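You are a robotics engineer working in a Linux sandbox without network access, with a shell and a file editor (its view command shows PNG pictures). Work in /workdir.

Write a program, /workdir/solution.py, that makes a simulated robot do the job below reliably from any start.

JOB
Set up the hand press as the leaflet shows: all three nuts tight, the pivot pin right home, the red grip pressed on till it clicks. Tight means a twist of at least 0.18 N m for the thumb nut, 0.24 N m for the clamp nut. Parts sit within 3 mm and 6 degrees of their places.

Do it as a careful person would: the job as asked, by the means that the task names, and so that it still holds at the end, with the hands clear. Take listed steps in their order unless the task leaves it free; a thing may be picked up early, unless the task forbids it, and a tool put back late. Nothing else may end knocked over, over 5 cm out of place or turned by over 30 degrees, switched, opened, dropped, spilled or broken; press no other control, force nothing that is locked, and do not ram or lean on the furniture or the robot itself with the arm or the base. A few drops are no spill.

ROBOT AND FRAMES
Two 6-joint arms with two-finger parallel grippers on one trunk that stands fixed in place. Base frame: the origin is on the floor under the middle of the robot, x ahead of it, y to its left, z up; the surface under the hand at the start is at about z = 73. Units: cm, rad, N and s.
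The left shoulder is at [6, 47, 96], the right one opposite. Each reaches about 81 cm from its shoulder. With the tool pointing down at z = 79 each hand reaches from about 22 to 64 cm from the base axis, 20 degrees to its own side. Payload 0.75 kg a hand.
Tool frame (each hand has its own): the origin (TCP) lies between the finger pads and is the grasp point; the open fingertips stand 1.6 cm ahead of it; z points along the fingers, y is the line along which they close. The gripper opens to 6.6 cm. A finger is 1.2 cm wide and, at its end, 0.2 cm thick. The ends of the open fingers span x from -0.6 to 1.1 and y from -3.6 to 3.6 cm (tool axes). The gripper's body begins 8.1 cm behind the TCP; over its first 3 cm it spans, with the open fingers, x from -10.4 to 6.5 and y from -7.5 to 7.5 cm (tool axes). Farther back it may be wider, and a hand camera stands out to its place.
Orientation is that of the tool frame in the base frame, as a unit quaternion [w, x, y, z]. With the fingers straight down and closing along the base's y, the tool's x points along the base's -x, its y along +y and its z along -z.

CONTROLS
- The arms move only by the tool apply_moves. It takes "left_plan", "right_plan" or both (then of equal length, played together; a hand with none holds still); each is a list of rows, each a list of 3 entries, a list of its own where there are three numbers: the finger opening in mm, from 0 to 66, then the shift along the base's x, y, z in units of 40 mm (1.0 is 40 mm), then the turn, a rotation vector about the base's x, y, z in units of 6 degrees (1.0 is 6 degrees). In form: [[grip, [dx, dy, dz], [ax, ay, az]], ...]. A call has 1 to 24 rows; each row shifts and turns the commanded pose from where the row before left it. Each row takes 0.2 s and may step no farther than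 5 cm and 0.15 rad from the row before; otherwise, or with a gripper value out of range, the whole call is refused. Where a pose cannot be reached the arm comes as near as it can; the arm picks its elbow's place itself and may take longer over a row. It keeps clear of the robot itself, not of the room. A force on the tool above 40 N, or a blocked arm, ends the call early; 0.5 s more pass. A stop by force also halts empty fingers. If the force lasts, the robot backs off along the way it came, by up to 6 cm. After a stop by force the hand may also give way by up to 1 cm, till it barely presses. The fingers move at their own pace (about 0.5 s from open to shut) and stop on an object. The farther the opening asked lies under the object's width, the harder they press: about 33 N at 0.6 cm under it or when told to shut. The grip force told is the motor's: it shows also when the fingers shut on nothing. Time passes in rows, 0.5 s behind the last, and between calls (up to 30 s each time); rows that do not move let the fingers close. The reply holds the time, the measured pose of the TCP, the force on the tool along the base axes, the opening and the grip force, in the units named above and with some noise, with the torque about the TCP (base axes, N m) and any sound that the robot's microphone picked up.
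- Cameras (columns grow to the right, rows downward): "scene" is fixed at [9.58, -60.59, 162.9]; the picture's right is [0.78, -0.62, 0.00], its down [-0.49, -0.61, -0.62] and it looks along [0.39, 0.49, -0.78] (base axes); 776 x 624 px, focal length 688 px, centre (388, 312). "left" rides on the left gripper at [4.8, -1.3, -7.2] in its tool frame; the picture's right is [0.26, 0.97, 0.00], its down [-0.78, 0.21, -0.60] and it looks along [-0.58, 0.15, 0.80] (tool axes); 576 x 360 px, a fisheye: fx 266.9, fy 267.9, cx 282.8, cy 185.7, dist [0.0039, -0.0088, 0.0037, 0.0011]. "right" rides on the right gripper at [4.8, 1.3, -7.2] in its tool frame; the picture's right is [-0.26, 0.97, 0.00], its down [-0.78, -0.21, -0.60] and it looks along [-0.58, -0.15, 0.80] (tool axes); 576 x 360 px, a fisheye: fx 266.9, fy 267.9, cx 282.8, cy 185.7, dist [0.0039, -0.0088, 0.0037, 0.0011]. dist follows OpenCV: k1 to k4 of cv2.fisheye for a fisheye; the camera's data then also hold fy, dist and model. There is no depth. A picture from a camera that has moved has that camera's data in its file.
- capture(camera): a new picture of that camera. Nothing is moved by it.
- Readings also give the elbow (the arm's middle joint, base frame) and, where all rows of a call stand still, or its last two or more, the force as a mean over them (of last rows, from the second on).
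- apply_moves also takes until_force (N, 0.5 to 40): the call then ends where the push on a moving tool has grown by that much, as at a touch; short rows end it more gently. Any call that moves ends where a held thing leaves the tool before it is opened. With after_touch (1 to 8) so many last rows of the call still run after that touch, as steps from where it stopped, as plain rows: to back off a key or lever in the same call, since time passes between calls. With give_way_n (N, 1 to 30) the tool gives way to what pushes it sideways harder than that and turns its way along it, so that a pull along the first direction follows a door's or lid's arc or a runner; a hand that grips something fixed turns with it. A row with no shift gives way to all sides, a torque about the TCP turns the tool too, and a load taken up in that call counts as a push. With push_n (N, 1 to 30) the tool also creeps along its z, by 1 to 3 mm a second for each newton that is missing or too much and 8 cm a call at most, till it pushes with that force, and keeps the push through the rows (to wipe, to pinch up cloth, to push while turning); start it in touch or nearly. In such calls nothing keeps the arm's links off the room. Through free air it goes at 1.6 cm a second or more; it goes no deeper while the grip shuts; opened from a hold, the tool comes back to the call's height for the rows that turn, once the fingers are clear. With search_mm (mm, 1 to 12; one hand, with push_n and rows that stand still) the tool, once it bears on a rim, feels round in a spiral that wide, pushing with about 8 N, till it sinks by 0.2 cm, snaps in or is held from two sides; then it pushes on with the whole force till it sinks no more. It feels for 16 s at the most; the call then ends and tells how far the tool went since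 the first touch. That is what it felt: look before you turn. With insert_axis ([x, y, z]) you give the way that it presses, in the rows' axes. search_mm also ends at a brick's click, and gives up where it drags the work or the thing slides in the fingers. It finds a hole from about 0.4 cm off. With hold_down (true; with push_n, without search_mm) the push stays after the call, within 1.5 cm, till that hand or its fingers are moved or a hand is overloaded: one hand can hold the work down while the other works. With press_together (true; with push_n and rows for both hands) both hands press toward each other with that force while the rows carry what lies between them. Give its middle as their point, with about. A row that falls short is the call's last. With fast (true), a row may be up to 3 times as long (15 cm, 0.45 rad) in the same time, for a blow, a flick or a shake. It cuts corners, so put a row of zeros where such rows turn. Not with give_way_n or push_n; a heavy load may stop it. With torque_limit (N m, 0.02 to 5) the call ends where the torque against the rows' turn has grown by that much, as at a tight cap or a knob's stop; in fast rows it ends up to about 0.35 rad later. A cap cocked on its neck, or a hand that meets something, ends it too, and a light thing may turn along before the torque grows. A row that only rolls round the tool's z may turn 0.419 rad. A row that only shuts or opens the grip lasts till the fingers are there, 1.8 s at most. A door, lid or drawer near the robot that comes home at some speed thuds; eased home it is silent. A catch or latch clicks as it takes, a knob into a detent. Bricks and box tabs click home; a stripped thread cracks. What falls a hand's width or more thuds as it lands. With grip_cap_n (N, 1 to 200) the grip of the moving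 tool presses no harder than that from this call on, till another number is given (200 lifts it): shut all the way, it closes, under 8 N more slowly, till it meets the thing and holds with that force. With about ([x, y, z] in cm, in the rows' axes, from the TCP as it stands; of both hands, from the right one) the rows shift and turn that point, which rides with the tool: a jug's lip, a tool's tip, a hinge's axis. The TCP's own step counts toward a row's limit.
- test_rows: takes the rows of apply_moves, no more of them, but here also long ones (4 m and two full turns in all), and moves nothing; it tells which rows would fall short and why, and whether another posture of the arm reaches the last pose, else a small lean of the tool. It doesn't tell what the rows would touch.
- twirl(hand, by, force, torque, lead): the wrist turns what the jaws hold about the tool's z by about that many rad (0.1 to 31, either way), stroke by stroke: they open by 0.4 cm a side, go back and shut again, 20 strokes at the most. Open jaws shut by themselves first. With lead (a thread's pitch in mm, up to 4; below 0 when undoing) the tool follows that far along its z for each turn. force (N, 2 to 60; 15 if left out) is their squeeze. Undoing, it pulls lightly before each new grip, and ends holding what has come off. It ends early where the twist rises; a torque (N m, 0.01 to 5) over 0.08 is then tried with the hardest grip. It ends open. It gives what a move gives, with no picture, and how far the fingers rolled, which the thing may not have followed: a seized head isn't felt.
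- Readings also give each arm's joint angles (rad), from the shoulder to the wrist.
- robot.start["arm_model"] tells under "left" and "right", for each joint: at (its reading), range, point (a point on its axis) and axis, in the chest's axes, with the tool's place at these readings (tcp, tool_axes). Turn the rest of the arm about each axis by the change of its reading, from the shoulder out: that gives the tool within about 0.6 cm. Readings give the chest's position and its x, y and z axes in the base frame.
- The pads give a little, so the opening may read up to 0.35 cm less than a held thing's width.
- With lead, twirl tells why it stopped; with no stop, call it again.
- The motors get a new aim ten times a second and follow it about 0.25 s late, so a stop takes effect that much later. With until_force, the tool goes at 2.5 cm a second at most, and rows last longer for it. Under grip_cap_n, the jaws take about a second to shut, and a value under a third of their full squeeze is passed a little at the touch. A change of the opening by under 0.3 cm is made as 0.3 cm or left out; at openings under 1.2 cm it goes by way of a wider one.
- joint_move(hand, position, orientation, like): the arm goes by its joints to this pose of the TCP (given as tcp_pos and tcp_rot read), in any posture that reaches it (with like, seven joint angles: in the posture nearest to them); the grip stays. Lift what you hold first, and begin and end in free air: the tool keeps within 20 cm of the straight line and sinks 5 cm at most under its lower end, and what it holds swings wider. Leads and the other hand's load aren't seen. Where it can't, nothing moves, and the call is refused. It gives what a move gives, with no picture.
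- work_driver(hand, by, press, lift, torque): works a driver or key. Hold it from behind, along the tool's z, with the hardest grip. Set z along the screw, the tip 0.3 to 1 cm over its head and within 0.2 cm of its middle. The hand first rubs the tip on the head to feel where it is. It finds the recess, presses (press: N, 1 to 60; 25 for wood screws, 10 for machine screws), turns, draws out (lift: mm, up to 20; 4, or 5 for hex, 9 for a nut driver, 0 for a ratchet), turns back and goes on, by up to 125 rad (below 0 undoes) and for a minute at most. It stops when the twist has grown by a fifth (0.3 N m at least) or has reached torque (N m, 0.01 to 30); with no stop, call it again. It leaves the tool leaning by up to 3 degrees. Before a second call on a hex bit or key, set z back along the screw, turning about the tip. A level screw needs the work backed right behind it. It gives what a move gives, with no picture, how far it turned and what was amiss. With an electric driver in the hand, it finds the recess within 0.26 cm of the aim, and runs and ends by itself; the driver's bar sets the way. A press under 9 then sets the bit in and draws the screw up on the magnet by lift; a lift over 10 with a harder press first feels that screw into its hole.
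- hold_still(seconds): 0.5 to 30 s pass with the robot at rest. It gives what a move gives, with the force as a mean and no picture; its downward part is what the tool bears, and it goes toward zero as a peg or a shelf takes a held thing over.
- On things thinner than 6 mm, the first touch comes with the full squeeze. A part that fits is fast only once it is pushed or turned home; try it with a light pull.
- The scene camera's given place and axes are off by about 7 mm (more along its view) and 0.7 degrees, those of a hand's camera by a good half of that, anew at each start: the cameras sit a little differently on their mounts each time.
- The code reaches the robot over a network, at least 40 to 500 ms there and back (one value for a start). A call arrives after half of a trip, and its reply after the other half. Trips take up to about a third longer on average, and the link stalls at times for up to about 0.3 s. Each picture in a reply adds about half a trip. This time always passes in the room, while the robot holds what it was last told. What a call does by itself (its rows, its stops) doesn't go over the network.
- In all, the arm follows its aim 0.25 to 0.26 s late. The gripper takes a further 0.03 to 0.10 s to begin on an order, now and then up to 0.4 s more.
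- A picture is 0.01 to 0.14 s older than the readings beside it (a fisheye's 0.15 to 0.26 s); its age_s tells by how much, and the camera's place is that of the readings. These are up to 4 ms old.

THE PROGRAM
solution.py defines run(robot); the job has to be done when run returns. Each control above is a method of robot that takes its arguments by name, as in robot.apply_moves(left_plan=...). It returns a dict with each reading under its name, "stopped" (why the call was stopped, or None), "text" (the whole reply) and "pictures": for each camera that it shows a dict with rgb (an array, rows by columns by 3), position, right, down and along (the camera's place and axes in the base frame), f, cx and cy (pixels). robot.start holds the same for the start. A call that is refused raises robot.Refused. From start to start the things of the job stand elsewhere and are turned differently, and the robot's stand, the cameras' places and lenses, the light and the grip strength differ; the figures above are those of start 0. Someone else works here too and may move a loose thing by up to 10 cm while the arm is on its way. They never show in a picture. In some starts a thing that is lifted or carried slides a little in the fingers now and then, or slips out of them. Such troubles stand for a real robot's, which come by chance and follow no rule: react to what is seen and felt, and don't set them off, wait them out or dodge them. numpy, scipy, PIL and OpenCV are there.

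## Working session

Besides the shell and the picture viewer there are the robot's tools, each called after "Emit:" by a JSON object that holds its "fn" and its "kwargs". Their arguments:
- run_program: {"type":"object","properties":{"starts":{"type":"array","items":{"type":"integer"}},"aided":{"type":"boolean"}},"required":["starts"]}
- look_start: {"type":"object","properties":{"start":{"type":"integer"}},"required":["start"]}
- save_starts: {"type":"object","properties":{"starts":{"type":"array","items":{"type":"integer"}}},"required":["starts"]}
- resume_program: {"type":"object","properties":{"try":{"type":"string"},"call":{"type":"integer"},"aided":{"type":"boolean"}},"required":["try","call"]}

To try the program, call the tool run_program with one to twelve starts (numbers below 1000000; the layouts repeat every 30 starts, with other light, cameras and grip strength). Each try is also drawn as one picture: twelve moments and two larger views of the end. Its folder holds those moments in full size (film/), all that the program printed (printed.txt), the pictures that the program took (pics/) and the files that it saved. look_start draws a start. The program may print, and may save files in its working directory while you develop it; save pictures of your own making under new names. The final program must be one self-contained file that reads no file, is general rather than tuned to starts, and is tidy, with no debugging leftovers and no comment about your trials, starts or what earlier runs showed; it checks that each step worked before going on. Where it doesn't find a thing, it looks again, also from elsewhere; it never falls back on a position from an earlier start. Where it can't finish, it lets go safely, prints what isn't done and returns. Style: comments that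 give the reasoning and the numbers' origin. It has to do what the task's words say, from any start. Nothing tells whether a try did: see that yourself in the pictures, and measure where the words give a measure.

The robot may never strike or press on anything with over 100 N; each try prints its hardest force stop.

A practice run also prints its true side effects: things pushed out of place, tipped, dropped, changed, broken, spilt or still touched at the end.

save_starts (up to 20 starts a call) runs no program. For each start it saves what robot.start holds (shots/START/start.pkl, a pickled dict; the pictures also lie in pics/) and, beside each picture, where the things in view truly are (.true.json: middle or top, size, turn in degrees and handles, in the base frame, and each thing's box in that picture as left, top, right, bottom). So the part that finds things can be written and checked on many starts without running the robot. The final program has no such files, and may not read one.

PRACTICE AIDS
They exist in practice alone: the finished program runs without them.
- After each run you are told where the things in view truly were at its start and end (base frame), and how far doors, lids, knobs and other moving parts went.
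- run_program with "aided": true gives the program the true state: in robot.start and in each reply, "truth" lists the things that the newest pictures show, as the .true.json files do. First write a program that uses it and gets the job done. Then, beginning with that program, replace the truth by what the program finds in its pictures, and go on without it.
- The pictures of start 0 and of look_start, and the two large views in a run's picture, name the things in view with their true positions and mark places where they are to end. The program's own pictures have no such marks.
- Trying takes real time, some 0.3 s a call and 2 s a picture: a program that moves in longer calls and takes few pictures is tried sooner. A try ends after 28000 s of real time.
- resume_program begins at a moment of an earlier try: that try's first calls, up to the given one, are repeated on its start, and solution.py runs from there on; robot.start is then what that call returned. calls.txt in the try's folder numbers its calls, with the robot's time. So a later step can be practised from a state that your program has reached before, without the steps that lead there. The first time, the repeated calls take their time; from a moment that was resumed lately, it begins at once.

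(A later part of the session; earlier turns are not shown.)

```bash
cd /workdir && cat src/f_arm.py
```

```text
# ---------------------------------------------------------------- one arm

def loft(sections, spacing):
    """Points on the skin of a body with the cross sections [(z, x0, x1, y0, y1), ...]."""
    def spaced(a, b):
        return np.linspace(a, b, int(np.ceil(np.abs(b - a).max() / spacing)) + 1)

    sections, points = np.array(sections, float), []
    for z, x0, x1, y0, y1 in np.vstack([spaced(a, b) for a, b in zip(sections, sections[1:])]):
        points += [p for p in grid(spaced(x0, x1), spaced(y0, y1), [z])
                   if p[0] in (x0, x1) or p[1] in (y0, y1) or z in sections[[0, -1], 0]]
    return np.unique(points, axis=0)


def hull_of(points):
    return np.unique(ConvexHull(points).equations.round(3), axis=0)


OPEN = 6.6
# The hand in its tool frame, from its outlines in pictures; a finger's y counts from its pad.
PAD = loft([(-1, -1.15, 1.5, 0, 0), (1.62, -0.15, 0.9, 0, 0)], 0.15)
FINGERTIP = loft([(-2, -1.65, 1.8, 0.3, 1.9), (0.45, -0.65, 1.15, 0, 0.8), (1.62, -0.15, 0.9, 0, 0.25)], 0.62)
FINGER_ROOT = loft([(-7, -2.4, 2.4, 0.6, 2.8), (-5.2, -3, 3, 0.6, 2.8), (-2, -1.65, 1.8, 0.3, 1.9)], 1.7)
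PALM = [loft(sections, 1.9) for sections in (
    [(-10, -2.9, 2.3, -7.5, 7.5), (-7.1, -2.8, 2.3, -7.5, 7.5)],                                    # rail
    [(-9.3, 3.5, 5.3, -2.5, 2.5), (-8.2, 3.5, 6.5, -2.5, 2.5), (-7.1, 3.8, 5.7, -2.5, 2.5)],        # camera
    [(-13.8, -8.2, -5, -2.6, 2.6), (-11.6, -11.7, -5, -2.6, 2.6), (-9.4, -10.7, -5, -2.6, 2.6)],    # bracket
    [(-15, -3.6, 3, -3.5, 3.5), (-8.3, -4, 2.2, -3.3, 3.9)])]                                       # motor
PALM.append(loft([(-23, -3.5, 3.5, -3.5, 3.5), (-15, -3.5, 3.5, -3.5, 3.5)], 3.5))                  # wrist
CAMERA_MOUNTS = {"left": pose([4.838, -1.275, -7.23], rot([-0.5437, -0.4183, 1.2648])),
                 "right": pose([4.838, 1.275, -7.23], rot([-0.4481, -0.5825, 1.7599]))}
FOREARM_POINTS = loft([(-3, -3.5, 3.5, -3.5, 3.5), (FOREARM, -3.5, 3.5, -3.5, 3.5)], 4)


def both_fingers(points, opening):
    return [(points + Y * opening / 2) * [1, side, 1] for side in (1, -1)]


class Arm:
    """Relates an arm's readings to where its hand truly is in the press's frame, and moves it.

    Joint angles q are always as the motors read them. The truth differs by 18 fixed errors: of
    the joints' zeros, the shoulder's place and the camera's mount. Each picture refines them.
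    """
    # Within the joints' ranges the elbow stays bent and doesn't swing back, where a wall may be,
    # and the wrist stays clear of its flip at zero. Far parts need all of the shoulder's 70 degrees.
    LOWEST = np.array([-100, -15, 22, -170, 10, -170]) * DEG
    HIGHEST = np.array([100, 70, 160, 170, 115, 170]) * DEG
    # How large the fixed errors may be, and what they leave unexplained in one picture.
    SPREAD = np.diag([*np.array([1, 0.7, 0.7, 3, 3, 3, 0.3, 0.3, 2]) * DEG, 6, 6, 0.5,
                      *[0.3 * DEG] * 3, 0.4, 0.4, 0.4]) ** 2
    WOBBLE = np.diag([0.08 * DEG] * 3 + [0.04] * 3) ** 2
    strength = 1050     # N cm; the shoulder lifts 1065 and stalls at 1155

    def __init__(self, robot, readings, side):
        self.robot, self.readings, self.side = robot, readings, side
        self.sign = 1 if side == "left" else -1
        self.stand = pose([6, 47 * self.sign, 96])
        self.lens = Lens(robot.start["pictures"][side])
        self.mount = CAMERA_MOUNTS[side]
        self.disagreements = []
        # Until it is seen, the press may be anywhere that both arms reach, on a board on the table.
        self.guess = shifted(self.stand, [-50, 0, -73 + TABLE])
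        self.errors, self.covariance, self.sightings = np.zeros(18), self.SPREAD, []
        self.parked = np.array([-8 * self.sign, -11, 102, 0, 72, 0]) * DEG
        self.aim = self.planned = self.q
        self.rising, self.trim, self.adrift = np.zeros(6), np.zeros(6), True
        self.opening, self.load, self.in_hand = OPEN, None, None

    def read(self, name):
        return np.array(self.readings[f"{self.side}_{name}"])

    def tcp_read(self):
        return pose(self.read("tcp_pos"), Rotation.from_quat(np.roll(self.read("tcp_rot"), -1)).as_matrix())

    def capture(self):
        """A picture and the joint angles at which it was taken."""
        picture = self.robot.capture(camera=self.side)["pictures"][self.side]
        axes = rot(rotvec(np.transpose([picture[k] for k in ("right", "down", "along")])))
        tool = pose(picture["position"], axes) @ inv(self.mount)
        # Pictures and readings disagree on the tool's place by a steady millimetre or so.
        self.disagreements.append((self.tcp_read() - tool)[:3, 3])
        return picture["rgb"], inverse(inv(self.stand) @ shifted(tool, np.median(self.disagreements, axis=0)))

    @property
    def q(self):
        return inverse(inv(self.stand) @ self.tcp_read())   # the TCP is read more finely than the joints

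    @property
    def width(self):
        return float(self.read("gripper_width"))

    @property
    def laden(self):
        return self.load is not None and self.load.shape is HEAD    # about 3.7 N; no other part weighs much

    @property
    def shoulder(self):
        return nudged(self.guess, self.errors[6:12])

    def tool(self, q=None):
        return self.shoulder @ forward((self.q if q is None else q) + self.errors[:6])

    def solve(self, tool):
        return inverse(inv(self.shoulder) @ tool) - self.errors[:6]

    def reaches(self, q, spare=0.0):
        # Rolled far round, the hand's bracket meets the forearm unless the wrist is fairly straight.
        bracket = q[..., 4] + spare < np.interp(np.abs(q[..., 5]), [60 * DEG, 90 * DEG], [115 * DEG, 77 * DEG])
        return (q > self.LOWEST + spare).all(-1) & (q < self.HIGHEST - spare).all(-1) & bracket

    def strain(self, q, laden):
        """The weight on the shoulder, as a share of what its motor can lift. It can hold and lower more."""
        elbow, wrist, tool = links(q)
        levers = norm(np.stack([elbow, wrist, tool[..., :3, 3]], -2)[..., :2], axis=-1)
        return levers @ [8.2, 7.85, 4.3 + 3.7 * laden] / self.strength

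    def camera(self, q, errors):
        return (nudged(self.guess, errors[..., 6:12]) @ forward(q + errors[..., :6])
                @ nudged(self.mount, errors[..., 12:]))

    def camera_slopes(self, qs):
        """For each of the joint angles, the camera's pose and its steps per unit of each error."""
        trials = self.errors + 1e-5 * np.eye(19, 18, -1)
        cameras = self.camera(np.repeat(qs, 19, axis=0), np.tile(trials, (len(qs), 1)))
        steps = step_to(np.repeat(cameras[::19], 19, axis=0), cameras) / 1e-5
        return cameras[::19], steps.reshape(-1, 19, 6)[:, 1:].swapaxes(1, 2)

    def camera_doubt(self, q):
        J = self.camera_slopes([q])[1][0]
        return J @ self.covariance @ J.T + self.WOBBLE

    def learn(self, q, camera, information):
        """Fit the errors anew to all camera poses found so far; one that doesn't agree counts less."""
        self.sightings.append((q, camera, inv(inv(information) + self.WOBBLE)))
        qs, cameras, weights = map(np.array, zip(*self.sightings))
        for tolerance in (1e4, 100, 12, 12):
            expected, J = self.camera_slopes(qs)
            misses = step_to(expected, cameras)[..., None]
            pull = J.swapaxes(1, 2) @ weights / (1 + misses.swapaxes(1, 2) @ weights @ misses / tolerance)
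            self.covariance = inv((pull @ J).sum(0) + inv(self.SPREAD))
            self.errors += self.covariance @ ((pull @ misses).sum(0)[:, 0] - inv(self.SPREAD) @ self.errors)

    def load_points(self):
        return None if self.load is None else place(self.in_hand, self.load.shape.points)

    def fingers(self):
        return both_fingers(FINGERTIP, self.width) + both_fingers(FINGER_ROOT, self.width)

    def forearm(self, q):
        elbow, wrist, _ = links(q + self.errors[:6])
        return self.shoulder @ pose(elbow, turn_onto(Z, wrist - elbow))

    def bodies(self):
        return [place(self.tool(), b) for b in self.fingers() + PALM] + [place(self.forearm(self.q), FOREARM_POINTS)]

    def bulk(self):
        return np.vstack(self.bodies() + ([place(self.tool(), self.load_points())] if self.load else []))

    def leads(self, q, rising):
        """How far the motors' aim must lead the joints against friction and sag, as measured in free air."""
        reach = norm(links(q)[1][:2])
        down = np.array([-0.14, 0.15 - 0.0586 * reach, -0.8, -0.2, -0.2, -0.2])
        up = np.array([0.14, np.interp(reach, [40, 54, 58], [0, -0.4, -0.8]), 0.06, 0.16, 0.16, 0.16])
        if self.laden:
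            sag = jacobian(forward, q)[5] * [0, 0.023, 0.01, 0.075, 0.075, 0.075]   # degrees per cm of lever
            down, up = down + sag - 0.35 * np.abs(sag), up + sag + 0.35 * np.abs(sag)
        return (down + rising * (up - down)) * DEG

    def jump(self, q):
        """Go by the joints. Unlike rows, this tells the motors' aim outright and picks the posture."""
        aim = q + self.leads(q, 0.5)
        M = self.stand @ forward(aim)
        like = np.insert(q * [-self.sign, 1, 1, -self.sign, 1, -self.sign], 2, 0)
        self.readings.update(self.robot.joint_move(
            hand=self.side, position=M[:3, 3].tolist(), like=like.tolist(),
            orientation=np.roll(Rotation.from_matrix(M[:3, :3]).as_quat(), 1).tolist()))
        self.aim, self.planned, self.adrift = aim, q, False
        self.send([aim])

    def send(self, aims, **options):
        """Play joint aims as rows. Returns why the robot stopped early, or None."""
        aims = np.array(aims)
        for part in np.array_split(aims, -(-len(aims) // 24)):
            poses = forward(np.vstack([self.aim, part]))
            rows = [[10 * self.opening, (s[3:] / 4).tolist(), (s[:3] / (6 * DEG)).tolist()]
                    for s in step_to(poses[:-1], poses[1:])]
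            self.readings.update(self.robot.apply_moves(**{self.side + "_plan": rows}, **options))
            self.aim = part[-1]
            if self.readings["stopped"] or "push_n" in options:
                # The robot has now moved its aim to about where the hand is.
                self.aim, self.planned, self.adrift = self.q, self.q, True
                break
        if self.load and (self.width < 0.25 or "left the tool" in str(self.readings["stopped"])):
            lost, self.load = self.load, None
            lost.pose = None
            raise Setback(f"the {lost.name} slipped out")
        return self.readings["stopped"]

    def follow(self, path, rest=False):
        """Move through joint angles. Returns why the robot stopped early, or None.

        A joint creeps on toward the middle of its friction band; `rest` ends there, so that it stays.
        """
        aims, last = [self.aim], self.planned
        for q in path:
            moving = np.abs(q - last) > 0.015 * DEG
            self.rising, last = np.where(moving, q > last, self.rising), np.where(moving, q, last)
            aims.append(q + self.trim + self.leads(q, self.rising))
        self.planned = path[-1]
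        if rest:
            self.rising = np.full(6, 0.5)
            aims += [aims[-1]] * 2 + [self.planned + self.trim + self.leads(self.planned, self.rising)] * 2
        return self.send(spaced_out(aims, 4.8, 0.145))

    def grip(self, opening, force=200):
        self.opening = opening
        self.send([self.aim] * 2, grip_cap_n=force)

    def glide(self, goal, pace=0.5, **options):
        """Move the tool in a straight line, by `pace` a row."""
        start = self.tool(self.planned)
        step = step_to(start, goal)
        count = int(max(norm(step[3:]) / pace, norm(step[:3]) / 0.08)) + 1
        return self.follow(self.solve(nudged(start, np.outer(np.arange(1, count + 1) / count, step))), **options)

    def withdraw(self, goal, way):
        """Glide to the goal, and on along `way` by as much as friction has held the hand back."""
        self.glide(goal, pace=1.0)
        for _ in range(4):
            lag = (goal - self.tool())[:3, 3] @ way
            if lag > 0.4:
                self.glide(shifted(self.tool(self.planned), min(lag, 1.5) * way), pace=1.0)

    def steer(self, goal, way, tolerance):
        """Trim the aim toward the line that leads to the goal along `way`. True if the hand is on it.

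        Within about 1.5 mm the hand doesn't answer its aim, and then it moves in jerks, so the
        trim changes in small steps. What counts is the load's front end.
        """
        front = self.in_hand if self.load else np.eye(4)
        turn, shift = step_to(self.tool() @ front, goal @ front).reshape(2, 3)
        aside, askew = shift - (shift @ way) * way, norm(turn) > 0.45 * DEG + tolerance / 12
        shift = unit(aside) * np.clip(0.7 * norm(aside), 0.04, 0.3) * (norm(aside) > 0.6 * tolerance)
        step = np.r_[0.5 * turn * askew, shift * [1, 1, 2]]     # the band is much the widest in height
        self.trim += self.solve(nudged(self.tool(self.planned) @ front, step) @ inv(front)) - self.planned
        return norm(aside) < tolerance and not askew

    def feed(self, goal, way, mouth, tolerance, force=4.0):
        """Go on along `way`, step by step. Returns how far short of the goal the hand got stuck.

        From `mouth` short of the goal the hand may touch, and by then it has to be on the line.
        Friction alone stalls it too, so it counts as stuck only once it also presses `force` harder.
        """
        def state():
            return np.array([(goal - self.tool(q))[:3, 3] @ way for q in (self.q, self.planned)]
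                            + [self.read("wrist_force") @ way])

        on_line = shifted(goal, -state()[1] * way)
        if np.abs(self.solve(on_line) - self.planned).max() > 0.05 * DEG:
            self.glide(on_line)
        at_last_advance, pauses = state(), 0
        while True:
            left, aimed, _ = state()
            if left < at_last_advance[0] - 0.08 or left > mouth + 0.15:
                at_last_advance = state()
            _, urged, pressed = at_last_advance - state()
            stuck = urged > 0.3 and pressed > force or urged > 0.3 * force or left - aimed > 3
            if left < 0.06 or stuck or pauses > 16:
                return left
            if left < mouth - 0.15 or self.steer(goal, way, tolerance * (1 + pauses / 16)) or left > mouth + 0.45:
                aimed -= min(np.clip(0.5 * abs(left - mouth), 0.2, 0.8), max(left, 0.12))
            else:
                pauses += 1
            if self.glide(shifted(goal, -aimed * way), pace=0.41):
                raise Setback("the hand met something")

    def push(self, way, force, rows=3, **options):
        """Let the robot press along `way`, which has another direction in its own readings."""
        axis = unit(step_to(forward(self.q), forward(self.solve(shifted(self.tool(), 0.5 * way))))[3:])
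        return self.send([self.aim] * rows, push_n=force, insert_axis=axis.tolist(), **options)


def spaced_out(corners, shift, turn):
    """Joint angles after the first of `corners` and through the rest, in bounded steps of the tool."""
    path = []
    for a, b in zip(corners, corners[1:]):
        poses = forward(np.linspace(a, b, 9))
        steps = step_to(poses[:-1], poses[1:])
        count = int(8 * max(norm(steps[:, 3:], axis=1).max() / shift, norm(steps[:, :3], axis=1).max() / turn,
                            np.abs(b - a).max() / 8 / 0.2)) + 1
        path += list(np.linspace(a, b, count + 1)[1:])
```

```bash
cd /workdir && cat src/g_world.py src/i_part.py
```

```text
# ---------------------------------------------------------------- what stands where

class Relief:
    """The height of all that stands on the table, as a map for quick tests of many points."""
    CELL, CORNER, SIZE = 0.2, np.array([-70, -75]), (600, 750)

    def __init__(self, solids, beneath=None):
        self.height = np.full(self.SIZE, TABLE, np.float32) if beneath is None else beneath.height.copy()
        self.padded = {}
        for solid in solids:
            (i0, j0), (i1, j1) = self.cells(solid.vertices.min(0)), self.cells(solid.vertices.max(0)) + 1
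            feet = grid(np.arange(i0, i1), np.arange(j0, j1), [0]) * self.CELL + [*self.CORNER, 0]
            bottom, top = passage(solid.hull, feet, Z)
            patch = self.height[i0:i1, j0:j1]
            patch[:] = np.maximum(patch, np.where(bottom < top, top, TABLE).reshape(patch.shape))

    def cells(self, points):
        return ((points[..., :2] - self.CORNER) / self.CELL + 0.5).astype(int).clip(0, np.array(self.SIZE) - 1)

    def room(self, points, margin):
        """The least height of each set of points over all that lies within `margin` sideways."""
        if margin not in self.padded:
            disc = cv2.getStructuringElement(cv2.MORPH_ELLIPSE, (2 * round(margin / self.CELL) + 1,) * 2)
            self.padded[margin] = cv2.dilate(self.height, disc)
        at = self.cells(points)
        return (points[..., 2] - self.padded[margin][at[..., 0], at[..., 1]]).min(-1)


class Thing:
    """Anything on the table. Once fitted, it sits on its `host`, ideally in the pose `seat`."""

    def __init__(self, name, shape, M=None, host=None, seat=np.eye(4)):
        self.name, self.shape, self.pose, self.host, self.seat = name, shape, M, host, seat
        self.fitted = M is not None and host is not None

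    @property
    def goal(self):
        return self.host.pose @ self.seat


class Cell:
    """The two arms and all they know of the table; moves them about without touching anything."""
    TRAVEL_ROOM = 2.0   # covers the joints' friction band and their lag on the way

    def __init__(self, robot):
        self.robot, self.readings = robot, dict(robot.start)
        self.arms = [Arm(robot, self.readings, side) for side in ("left", "right")]
        self.board, self.base = Thing("board", BOARD, np.eye(4)), Thing("base", BASE, np.eye(4))
        self.landmarks = [self.board, Thing("holders", HOLDERS, np.eye(4), self.board),
                          self.base, Thing("posts", POSTS, np.eye(4), self.base)]
        self.parts = list_parts(self.base)
        self.things = self.landmarks + self.parts
        self.base_doubt = planar_doubt(0.1, 0.02)
        self.ground = self.lay_out_room(unexplored=True)
        self.reliefs = {}

    def other(self, arm):
        return self.arms[arm is self.arms[0]]

    def lay_out_room(self, unexplored=False):
        """Keep off the robot's deck, mast and shoulders, and within its width: walls may stand beside it."""
        (x, left), (_, right) = [arm.shoulder[:2, 3] for arm in self.arms]
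        solids = [box((-70, x + 12), (-75, 75), (TABLE, 9.7)), box((-70, x + 5), (right + 37, left - 37), (0, 99)),
                  box((-70, 50), (left + 11, 75), (TABLE, 99)), box((-70, 50), (-75, right - 11), (TABLE, 99)),
                  rod(7, (0, 35), x, left), rod(7, (0, 35), x, right)]
        if unexplored:
            solids += [box((-70, 50), (-75, 75), (TABLE, 11)), box((20, 50), (-75, 75), (TABLE, 30))]
        return Relief(solids)

    def move(self, thing, M):
        for other in self.things:
            if other.fitted and other.host is thing:
                self.move(other, M @ inv(thing.pose) @ other.pose)
        thing.pose = M

    def jostle(self):
        """The base stands loose on the board; a few newtons slide it."""
        self.base_doubt = planar_doubt(2, 0.3)

    def present(self, without=()):
        return [t for t in self.things if t.pose is not None and t not in without]

    def hulls(self, without=()):
        return [s.hull @ inv(t.pose) for t in self.present(without) for s in t.shape.solids]

    def relief(self, without=()):
        things = self.present([*without, *(arm.load for arm in self.arms)])
        key = id(self.ground), np.array([t.pose for t in things]).tobytes()
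        if key not in self.reliefs:
            self.reliefs = dict(list(self.reliefs.items())[-1:])
            self.reliefs[key] = Relief([s.moved(t.pose) for t in things for s in t.shape.solids], self.ground)
        return self.reliefs[key]

    def clear(self, arm, q, margin, opening=None, without=(), load=None, alone=False, beside=0.0):
        """For each of the joint angles: in reach, with the fingertips and load `margin` off all else?

        The rest of the hand, whose points lie wider apart, keeps a little more. `alone` leaves the
        other arm out of account, and `beside` asks for more room sideways.
        """
        relief, tools, good = self.relief(without), arm.tool(q), arm.reaches(q, -DEG)
        opening = np.broadcast_to(max(arm.width, arm.opening) if opening is None else opening, len(q))
        bodies = [(tools @ pose(np.outer(opening, Y * side / 2)), points * [1, side, 1], room)
                  for points, room in ((FINGERTIP, margin), (FINGER_ROOT, max(margin, 0.6))) for side in (1, -1)]
        bodies += [(tools, np.vstack(PALM), max(margin, 0.6))] + ([] if load is None else [(tools, load, margin)])
        for frames, points, room in bodies:
            good[good] = relief.room(place(frames[good], points), max(room, beside)) > room
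        if good.any() and not alone:
            forearms = place(arm.forearm(q[good]), FOREARM_POINTS)
            own = np.concatenate([forearms] + [place(frames[good], thinned(p, 4)) for frames, p, _ in bodies], 1)
            gaps = cKDTree(self.other(arm).bulk()).query(own, distance_upper_bound=4 + margin)[0]
            good[good] = np.isinf(gaps).all(1) & (relief.room(forearms, 2.0) > 2)
        return good

    def passable(self, arm, corners):
        path = spaced_out(corners, 1.5, 0.12)
        lifting = np.diff(path[:, 1], prepend=corners[0][1]) < -1e-4
        if (arm.strain(path[lifting], arm.laden) > 1).any():
            return False
        # The ends may lie closer to things than the way between them.
        ends = np.array([corners[0], corners[-1]])
        gone, to_go = norm(arm.tool(path)[:, :3, 3] - arm.tool(ends)[:, None, :3, 3], axis=2)
        away = np.minimum(gone, to_go) > 6
        near = ~away & (self.clear(arm, ends[:1], 0.6, load=arm.load_points()) | (gone > 3))
        return all(self.clear(arm, q, room, load=arm.load_points()).all()
                   for q, room in ((path[away], self.TRAVEL_ROOM), (path[near], 0.6)) if len(q))

    def fold(self, arm):
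        """Corners of a way on which elbow and wrist ease an overstrained shoulder."""
        if arm.strain(arm.q, arm.laden) > 1:
            bends = random.normal(size=(3000, 6)) * [0.15, 0, 0.4, 0.8, 0.8, 0.4]
            q = arm.q + bends[np.argsort(norm(bends, axis=1))]
            q = q[arm.strain(q, arm.laden) < 0.99]
            for eased in q[self.clear(arm, q, self.TRAVEL_ROOM, load=arm.load_points())][:40]:
                if self.passable(arm, [arm.q, eased]):
                    return [arm.q, eased]
        return [arm.q]

    def route(self, arm, goal):
        """Corners of a free way to the goal, direct or by raised poses; None if there is none."""
        opening, upward = self.fold(arm), np.array([0, -1, 0.1, 0, 0, 0])
        ends = np.array([opening[-1], goal])
        if arm.laden:   # lift first, and generously: the shoulder lags, and farther out it may stall
            ends[:, 1] = ends[:, 1].min() - 0.06
        detours = [ends]
        for up in (0.06, 0.12, 0.2, 0.35):
            detours += [[ends.mean(0) + up * upward]] * (not arm.laden) + [ends + up * upward]
        for spread in np.linspace(0.05, 0.3, 40):
            near = ends + spread * (random.normal(size=(2, 6)) * random.random((2, 1)) + upward)
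            detours += [np.insert(near, 1, ends.mean(0) + random.random(6) * (arm.parked - ends.mean(0)), axis=0)]
        ways = ([*opening, *np.clip(detour, arm.LOWEST, arm.HIGHEST), goal] for detour in detours)
        return next((corners for corners in ways if self.passable(arm, corners)), None)

    def travel(self, arm, goal):
        for _ in range(4):
            if arm.adrift:
                arm.jump(arm.q)
            corners = self.route(arm, goal)
            if corners is None:
                raise Setback("no free way for the arm")
            arm.planned, arm.trim = arm.q, np.zeros(6)
            if not arm.follow(spaced_out(corners, 2.5 if arm.load else 4, 0.13), rest=True):
                return
            if arm.strain(arm.q, arm.laden) < 0.92:
                break
            arm.strength *= 0.97
        raise Setback("the arm was stopped on its way")

    def park(self, arm):
        if np.abs(arm.q - arm.parked).max() > 0.1:
            self.travel(arm, arm.parked)


class Setback(Exception):
    """A step went wrong in a way that a fresh look and another try may mend."""
# ---------------------------------------------------------------- the job's parts

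class Part(Thing):
    """A loose part: where it belongs, which turns leave it the same, and how it can lie and be held.

    It goes into its place along `way`, meets the press `entry` before it is home, with `play` to
    each side, and may slide the last `slide` by itself. A pinch is (point, closing direction, width); the hand may be
    tilted about that direction. `tips` are the turns, in degrees, by which it can fall over.
    """
    PAD_MIDDLE = 0.35               # the tool's x at the middle of a pad
    BITES = (0.2, 0.7, 1.1)         # the tool's z at the pinch; the fingers end at 1.62

    def __init__(self, name, shape, host, seat, entry, play, pinches, turns=36, flips=False, tips=(), slide=0.0):
        super().__init__(name, shape, None, host, seat)
        self.entry, self.play, self.slide, self.round = entry, play, slide, turns > 4
        self.symmetries = pose(R=about(Z, np.arange(turns) * 2 * np.pi / turns))
        if flips:
            over = turned(np.eye(4), about(X, np.pi), shape.centre)
            self.symmetries = np.concatenate([self.symmetries, self.symmetries @ over])
        self.rests = [pose([*-(R @ shape.centre)[:2], -(shape.vertices @ R[2]).min()], R)
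                      for R in rot(np.array([0 * Z, *tips]) * DEG)]
        grasps = []
        for (point, closing, width), bite in itertools.product(pinches, self.BITES):
            downward = np.transpose([np.cross(closing, -Z), closing, -Z])
            tilted = about(closing, np.arange(-180, 180, 6) * DEG) @ downward
            tools = pose(point, tilted) @ pose([-self.PAD_MIDDLE, 0, -bite])
            hand = np.vstack(both_fingers(np.vstack([FINGERTIP, FINGER_ROOT]), width + 0.9) + PALM[:3])
            off_middle = norm((point - shape.centre)[:2])
            grasps += [(tool, width, 2 * self.firmness(tool, width) - 0.1 * off_middle)
                       for tool in tools[shape.distance(place(tools, hand)).min(1) > 0.25]]
        self.grasps, self.widths, self.merits = map(np.array, zip(*grasps))

    def firmness(self, tool, width):
        """From 0 to 1: the wider the patch that a pad touches, the less the part can swivel."""
        patch = PAD[self.shape.distance(place(tool, PAD + Y * (width / 2 - 0.08))) < 0]
        return np.tanh(norm(patch - patch.mean(0), axis=1).mean() / 0.5) if len(patch) else 0.0

    @property
    def way(self):
        return -self.goal[:3, 2]

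    def short_of(self, gap):
        return shifted(self.goal, np.multiply.outer(gap, -self.way))

    @property
    def standoff(self):
        """How far from home it is quite free of the press; the spindle stands over the column."""
        return self.entry + 1.0 + (SPINDLE_TOP - COLUMN_TOP) * (self.shape in (SPACER, HEAD))


def list_parts(base):
    """The parts in the leaflet's order. Each height is the sum of what lies beneath."""
    def on_column(z):
        return base, pose([COLUMN_X, 0, z])

    def across(width, *heights):
        return [((0, 0, z), Y, width) for z in heights]

    def either_way(*pinches):
        return [(point, sign * closing, width) for point, closing, width in pinches for sign in (1, -1)]

    head = Part("head", HEAD, *on_column(7.5), 8.1, 0.07,
                either_way(((-4.9, 0, 5.6), Y, 3.6), ((-5.6, 1, 5), X, 3.2), ((-5.6, -1, 5), X, 3.2),
                           ((0, 1, 7.6), X, 3.6), ((0, -1, 7.6), X, 3.6)), turns=1)
    lever = Part("lever", LEVER, head, pose([-9.02, 0, 6.2]), 2.4, 0.08, either_way(((-0.5, 0, 1.15), Y, 1.36)),
                 turns=1, tips=[90 * X, -90 * X])
    return [
        Part("fence", FENCE, base, pose([STUD_X, 0, PLATE_TOP], about(Z, np.pi / 2)), 2.0, 0.06,
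             [((x, 0, z), Y, 2.2) for x in (0, -2.5, 2.5, -4, 4) for z in (0.8, 1.0)], turns=2, flips=True, tips=[90 * X]),
        Part("die", DIE, base, pose([DIE_X, 0, 0.9]), 1.1, 0.06, across(2.58, 1.9, 2.1), tips=[90 * Y, 180 * Y]),
        Part("spacer", SPACER, *on_column(PLATE_TOP), 13.6, 0.08,
             across(3.2, 2.75, 4.3, 4.9) + [((0, 0, 4.5), unit(X + Y), 4.28)],
             turns=4, flips=True, tips=[90 * Y], slide=1.0),
        *[Part(f"{side} thumb nut", THUMB_NUT, base, pose([STUD_X, y, 3.2]), 0.8, 0.06, across(2.45, 0.7, 0.8, 0.9, 1.0),
               flips=True, tips=[90 * Y])
          for side, y in (("left", STUD_Y), ("right", -STUD_Y))],
        head,
        Part("washer", WASHER, *on_column(15.9), 1.3, 0.05, across(3.0, 0.2), flips=True, slide=0.8),
        Part("clamp nut", CLAMP_NUT, *on_column(16.3), 0.9, 0.06, across(3.4, 1.0, 1.25), tips=[90 * Y]),
        Part("spring", SPRING, head, pose([-10.5, 0, 2.8]), 0.5, 0.1, across(2.12, 1.3, 1.55), flips=True, tips=[90 * Y]),
        Part("ram", RAM, head, pose([-10.5, 0, -3]), 8.0, 0.15, across(2.38, 8.4, 8.7), tips=[86 * Y]),
        lever,
        Part("pivot pin", PIN, head, pose([-5.8, 2.4, 7.2], about(X, np.pi / 2)), 4.2, 0.2, across(1.58, 4.9, 5.2),
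             tips=[84 * Y]),
        Part("red grip", GRIP, lever, pose([-3.39, 0, 2.7]), 4.8, 0.1, across(2.33, 3.2, 4.6), tips=[90 * Y])]
```

```bash
cd /workdir && cat src/j_hands.py src/k_fit.py
```

```text
# ---------------------------------------------------------------- picking up and setting down

@dataclasses.dataclass
class Carry:
    """One arm's way of taking a part from `start` to `end`, which may be its final place."""
    arm: Arm
    grasp: np.ndarray
    width: float
    start: np.ndarray
    end: np.ndarray
    final: bool


class Hands(Eyes):
    LIFT = 3 * Z
    NARROW, WIDE = 1.1, 2.4     # how much wider than a part the fingers open, where they must and may

    def holds(self, arm, part, poses, grasps, widths, shift):
        """The merit of each of the grasps (columns) at each pose (rows), and the best of the part's turns.

        The hand must be clear there, and the arm must also reach the pose moved by `shift`.
        All poses have the same side up, so the first tells which grasps come from above.
        """
        in_part = part.symmetries[:, None] @ grasps
        rising = poses[0, 2, :3] @ in_part[..., :3, :3]
        from_above = (rising[..., 2] < 0.1) & (np.abs(rising[..., 1]) < np.abs(rising[..., 1]).min() + 0.15)
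        merit = np.full((len(poses), *from_above.shape), -np.inf, np.float32)
        at = np.argwhere(np.broadcast_to(from_above & (np.abs(rising[..., 1]) < 0.5), merit.shape))
        for batch in np.array_split(at, len(at) // 4000 + 1) if len(at) else []:
            tools = poses[batch[:, 0]] @ in_part[batch[:, 1], batch[:, 2]]
            q, away, width = arm.solve(tools), arm.solve(shifted(tools, shift)), widths[batch[:, 2]]
            good = arm.reaches(q, 0.5 * DEG) & arm.reaches(away, DEG)
            good[good] = self.clear(arm, q[good], 0.2, width[good] + self.NARROW, [part], alone=True)
            roomy = self.clear(arm, q[good], 0.2, width[good] + self.WIDE, [part], alone=True, beside=0.6)
            easy = sum(0.15 * arm.reaches(end[good], spare * DEG) for end in (q, away) for spare in (6, 14))
            # With a nearly straight elbow the hand is hard to steer and its force is read falsely.
            easy -= np.interp(np.minimum(q, away)[good, 2] / DEG, [22, 36, 55], [2, 0.6, 0])
            strain = arm.strain(q[good], part.shape is HEAD)
            easy -= 4 * np.maximum(strain - 0.93, 0) + 3 * (strain > 1) * (shift is self.LIFT)
            merit[tuple(batch[good].T)] = 0.5 * roomy + easy - 0.5 * tools[good, 2, 2] - 0.05 * np.abs(q[good, 5])
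        return merit.max(1), merit.argmax(1)

    def free_spots(self, part, rest):
        """Poses in which the part could wait on the board, well clear of all else."""
        yaws = [0] if part.round and rest[2, 2] > 0.99 else np.arange(0, 360, 15) * DEG
        spots = grid(np.arange(-18, 9, 2), np.arange(-34, 35, 2), yaws)
        poses = pose(spots * [1, 1, 0], about(Z, spots[:, 2])) @ rest
        points = place(poses, part.shape.points) * [1, 1, 0]
        inside = outside(BOARD.solids[0].hull[:-2], points).max(1) < -1
        return random.permutation(poses[inside & (self.relief([part]).room(points, 2.0) > -0.1)])[:len(yaws) * 30]

    def plan(self, part):
        """The next carry: to the part's place if an arm can do that, else to where a new grip is taken."""
        def rate(poses, shift, worth=None):
            """Merits and turns by pose, arm and grasp; with `worth` only for grasps that have any."""
            merit = np.full((len(poses), 2, len(part.grasps)), -np.inf)
            turn = np.zeros(merit.shape, int)
            for a, arm in enumerate(self.arms):
                g = np.arange(len(part.grasps)) if worth is None else np.flatnonzero(worth[a] > -np.inf)
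                if len(g) and len(poses):
                    merit[:, a, g], turn[:, a, g] = self.holds(arm, part, poses, part.grasps[g], part.widths[g], shift)
            return merit + (part.merits if worth is None else worth), turn

        def best(poses, merit, turn, final):
            i, a, g = np.unravel_index(merit.argmax(), merit.shape)
            return Carry(self.arms[a], part.grasps[g], part.widths[g], part.pose @ part.symmetries[first_turn[a, g]],
                         poses[i] @ part.symmetries[turn[i, a, g]], final)

        (first,), (first_turn,) = rate(part.pose[None], self.LIFT)
        last, turn = rate(part.short_of([part.slide]), (part.slide - part.standoff) * part.way)
        last[last < last.max() - 1.0] = first[first < first.max() - 2.5] = -np.inf  # rather a new grip than a poor one
        if (first + last).max() > -np.inf:
            return best([part.goal], first + last - part.merits, turn, True)
        spots, onward = [self.free_spots(part, rest) for rest in part.rests], last[0]
        for _ in range(2):
            useful = []
            for poses in spots:
                worth = rate(poses, self.LIFT, onward)[0].max((1, 2))
                poses, worth = poses[worth > -np.inf], worth[worth > -np.inf]
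                merit, turn = rate(poses, self.LIFT, first)
                if np.isfinite(merit).any():
                    return best(poses, merit + worth[:, None, None], turn, False)
                useful.append(rate(poses[:12], self.LIFT)[0])
            onward = np.concatenate(useful).max(0, initial=-np.inf)
        raise Setback(f"no hand can get at the {part.name}")

    def hover(self, arm, tool):
        """Go to the lowest pose straight above `tool` that leaves room to travel."""
        q = arm.solve(shifted(tool, np.outer(np.arange(0, 12, 0.5), Z)))
        for margin in (self.TRAVEL_ROOM, 1.0):
            free = self.clear(arm, q, margin, load=arm.load_points())
            if free.any():
                return self.travel(arm, q[free][0])
        raise Setback("no room above the place")

    def pick(self, part, carry):
        arm, part.pose = carry.arm, carry.start
        at_part = arm.solve(part.pose @ carry.grasp)[None]
        roomy = self.clear(arm, at_part, 0.2, carry.width + self.WIDE, [part], beside=0.6)[0]
        arm.opening = min(OPEN, carry.width + (self.WIDE if roomy else self.NARROW))
        self.hover(arm, part.pose @ carry.grasp)
        self.confirm(part, self.look(arm))
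        arm.feed(part.pose @ carry.grasp, -Z, 0.8, 0.12)
        arm.grip(0)
        if abs(arm.width - carry.width) > 0.45:
            arm.grip(min(OPEN, arm.width + self.WIDE))
            raise Setback(f"the {part.name} isn't between the fingers")
        arm.load, arm.in_hand = part, inv(arm.tool()) @ part.pose
        arm.in_hand = shifted(arm.in_hand, -Y * (arm.in_hand @ carry.grasp)[1, 3])     # the fingers centre it
        if carry.final:     # of the part's like turns, name the one that will lie as its goal does
            arm.in_hand = arm.in_hand @ inv(carry.end) @ part.goal
        self.rise(arm)

    def rise(self, arm):
        """Up till there is room to travel: straight, or by the elbow where the shoulder is too weak."""
        heights = np.arange(1, 20, 0.5)
        tools = shifted(arm.tool(), np.outer(heights, Z))
        weak = arm.laden and arm.strain(arm.q, True) > 1
        if weak:
            swung = arm.tool(arm.q - np.outer(heights / FOREARM, np.eye(6)[2]))
            tools = shifted(arm.tool(), place(swung - arm.tool(), -WRIST_TO_TCP * Z))
        for margin in (self.TRAVEL_ROOM, 1.0):
            free = self.clear(arm, arm.solve(tools), margin, load=arm.load_points())
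            if free.any():
                return arm.glide(tools[free][0]) if weak else arm.withdraw(tools[free][0], Z)

    def release(self, arm):
        part = arm.load
        part.pose, arm.load = arm.tool() @ arm.in_hand, None
        arm.grip(min(OPEN, arm.width + self.NARROW + 0.2))

    def confirm(self, part, view):
        """A last check that nobody has moved the part, if the camera faces it."""
        M, evidence = self.refit(part, [view], planar_doubt(3, 0.25))
        if evidence.expected > 15:
            if evidence.support < 0.45:
                raise Setback(f"the {part.name} is no longer where it was")
            part.pose = M

    def measure_load(self, arm):
        """Fit the held part and its host to a picture from each hand, so that the arm's own errors cancel."""
        part, views = arm.load, [self.look(self.other(arm)), self.look(arm)]
        if part.host in self.parts:
            M, evidence = self.fit_part(part.host, part.host.pose, views, planar_doubt(1, 0.1), (4, 2, 2))
            if evidence.support > 0.45:
                self.move(part.host, M)
        # Between the pads a part can slide, and above all swivel.
        tool = views[1].tool
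        spread = (carried_over(place(part.pose, part.shape.centre) - tool[:3, 3]) @ np.kron(np.eye(2), tool[:3, :3])
                  * [1.5 * DEG, 10 * DEG, 1.5 * DEG, 0.4, 0.15, 0.4])
        part.pose, evidence = self.refit(part, views, spread @ spread.T)
        arm.in_hand = inv(tool) @ part.pose
        return views, evidence
# ---------------------------------------------------------------- fitting the parts

class Fitter(Hands):
    def set_down(self, part, carry):
        arm = carry.arm
        tool = carry.end @ inv(arm.in_hand)
        self.hover(arm, tool)
        arm.feed(shifted(tool, -0.3 * Z), -Z, 0.5, 0.15)
        self.release(arm)
        part.pose = carry.end
        self.rise(arm)

    def tool_at(self, arm, gap):
        """The tool's pose with its load `gap` short of home."""
        return arm.load.short_of(gap) @ inv(arm.in_hand)

    def watch(self, arm, gap):
        """Bring the other hand's camera to where it sees the load from the side."""
        focus = place(arm.load.short_of(gap), arm.load.shape.points)
        self.face(self.other(arm), focus, (15, 26), (20, 60), [arm.camera(arm.q, arm.errors)])

    def line_up(self, arm):
        """Hold the load before its place and measure it. If it has swivelled, the hand may need another side."""
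        part = arm.load
        for _ in range(3):
            self.park(self.other(arm))
            self.hover(arm, self.tool_at(arm, part.standoff))
            arm.glide(self.tool_at(arm, part.standoff), rest=True)
            self.watch(arm, part.entry + 0.5)
            self.measure_load(arm)
            q = arm.solve(self.tool_at(arm, [part.slide, part.standoff]))
            if self.clear(arm, q, 0.05, arm.width + self.NARROW, [part], alone=True).all() and q[:, 2].min() > 30 * DEG:
                return
            merit, turn = self.holds(arm, part, part.short_of([part.slide]), inv(arm.in_hand)[None],
                                     np.array([arm.width]), (part.slide - part.standoff) * part.way)
            if np.isinf(merit).all():
                break
            self.rise(arm)
            arm.in_hand = arm.in_hand @ inv(part.symmetries[turn.item()])
        raise Setback(f"the {part.name} sits askew in the fingers")

    def enter(self, arm, depth):
        """Get the load started in its place, by `depth`."""
        part = arm.load
        for attempt in range(6):
            if attempt % 2:
                self.measure_load(arm)      # resting on the rim, it shows its miss most plainly
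            else:
                self.line_up(arm)
            goal = self.tool_at(arm, part.entry - depth)
            self.jostle()
            if arm.feed(goal, part.way, depth, 0.6 * part.play) > 0.4 * depth and attempt % 2:
                arm.push(part.way, 3, search_mm=3)
            if (goal - arm.tool())[:3, 3] @ part.way <= 0.4 * depth:
                return
            if attempt % 2:
                arm.glide(self.tool_at(arm, part.standoff))
                self.rise(arm)
        raise Setback(f"the {part.name} won't go in")

    def stroke(self, arm, part, M, grasps, merits=0.0):
        """The longest clockwise sweep round a nut at M: the grasp's number and the nut's poses."""
        turns = M @ pose(R=about(Z, np.arange(0, -360, -6) * DEG))
        q = arm.solve((turns[:, None] @ grasps).reshape(-1, 4, 4))
        good = arm.reaches(q, 3 * DEG) & (q[:, 2] > 42 * DEG)
        good[good] = self.clear(arm, q[good], 0.2, part.widths[0] + self.NARROW, [part], alone=True, beside=0.6)
        q, good = q.reshape(len(turns), -1, 6), good.reshape(len(turns), -1)
        good &= np.roll(good, 1, 0) & (np.abs(q - np.roll(q, 1, 0)).max(2) < 20 * DEG)
        runs = np.zeros(good.shape, int)
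        for i in np.arange(2 * len(turns)) % len(turns):
            runs[i] = np.minimum(runs[i - 1] + 1, 22) * good[i]
        end, grasp = np.unravel_index((np.log(runs + 0.1) + merits).argmax(), runs.shape)
        return grasp, turns[np.arange(end - runs[end, grasp], end + 1)]
```

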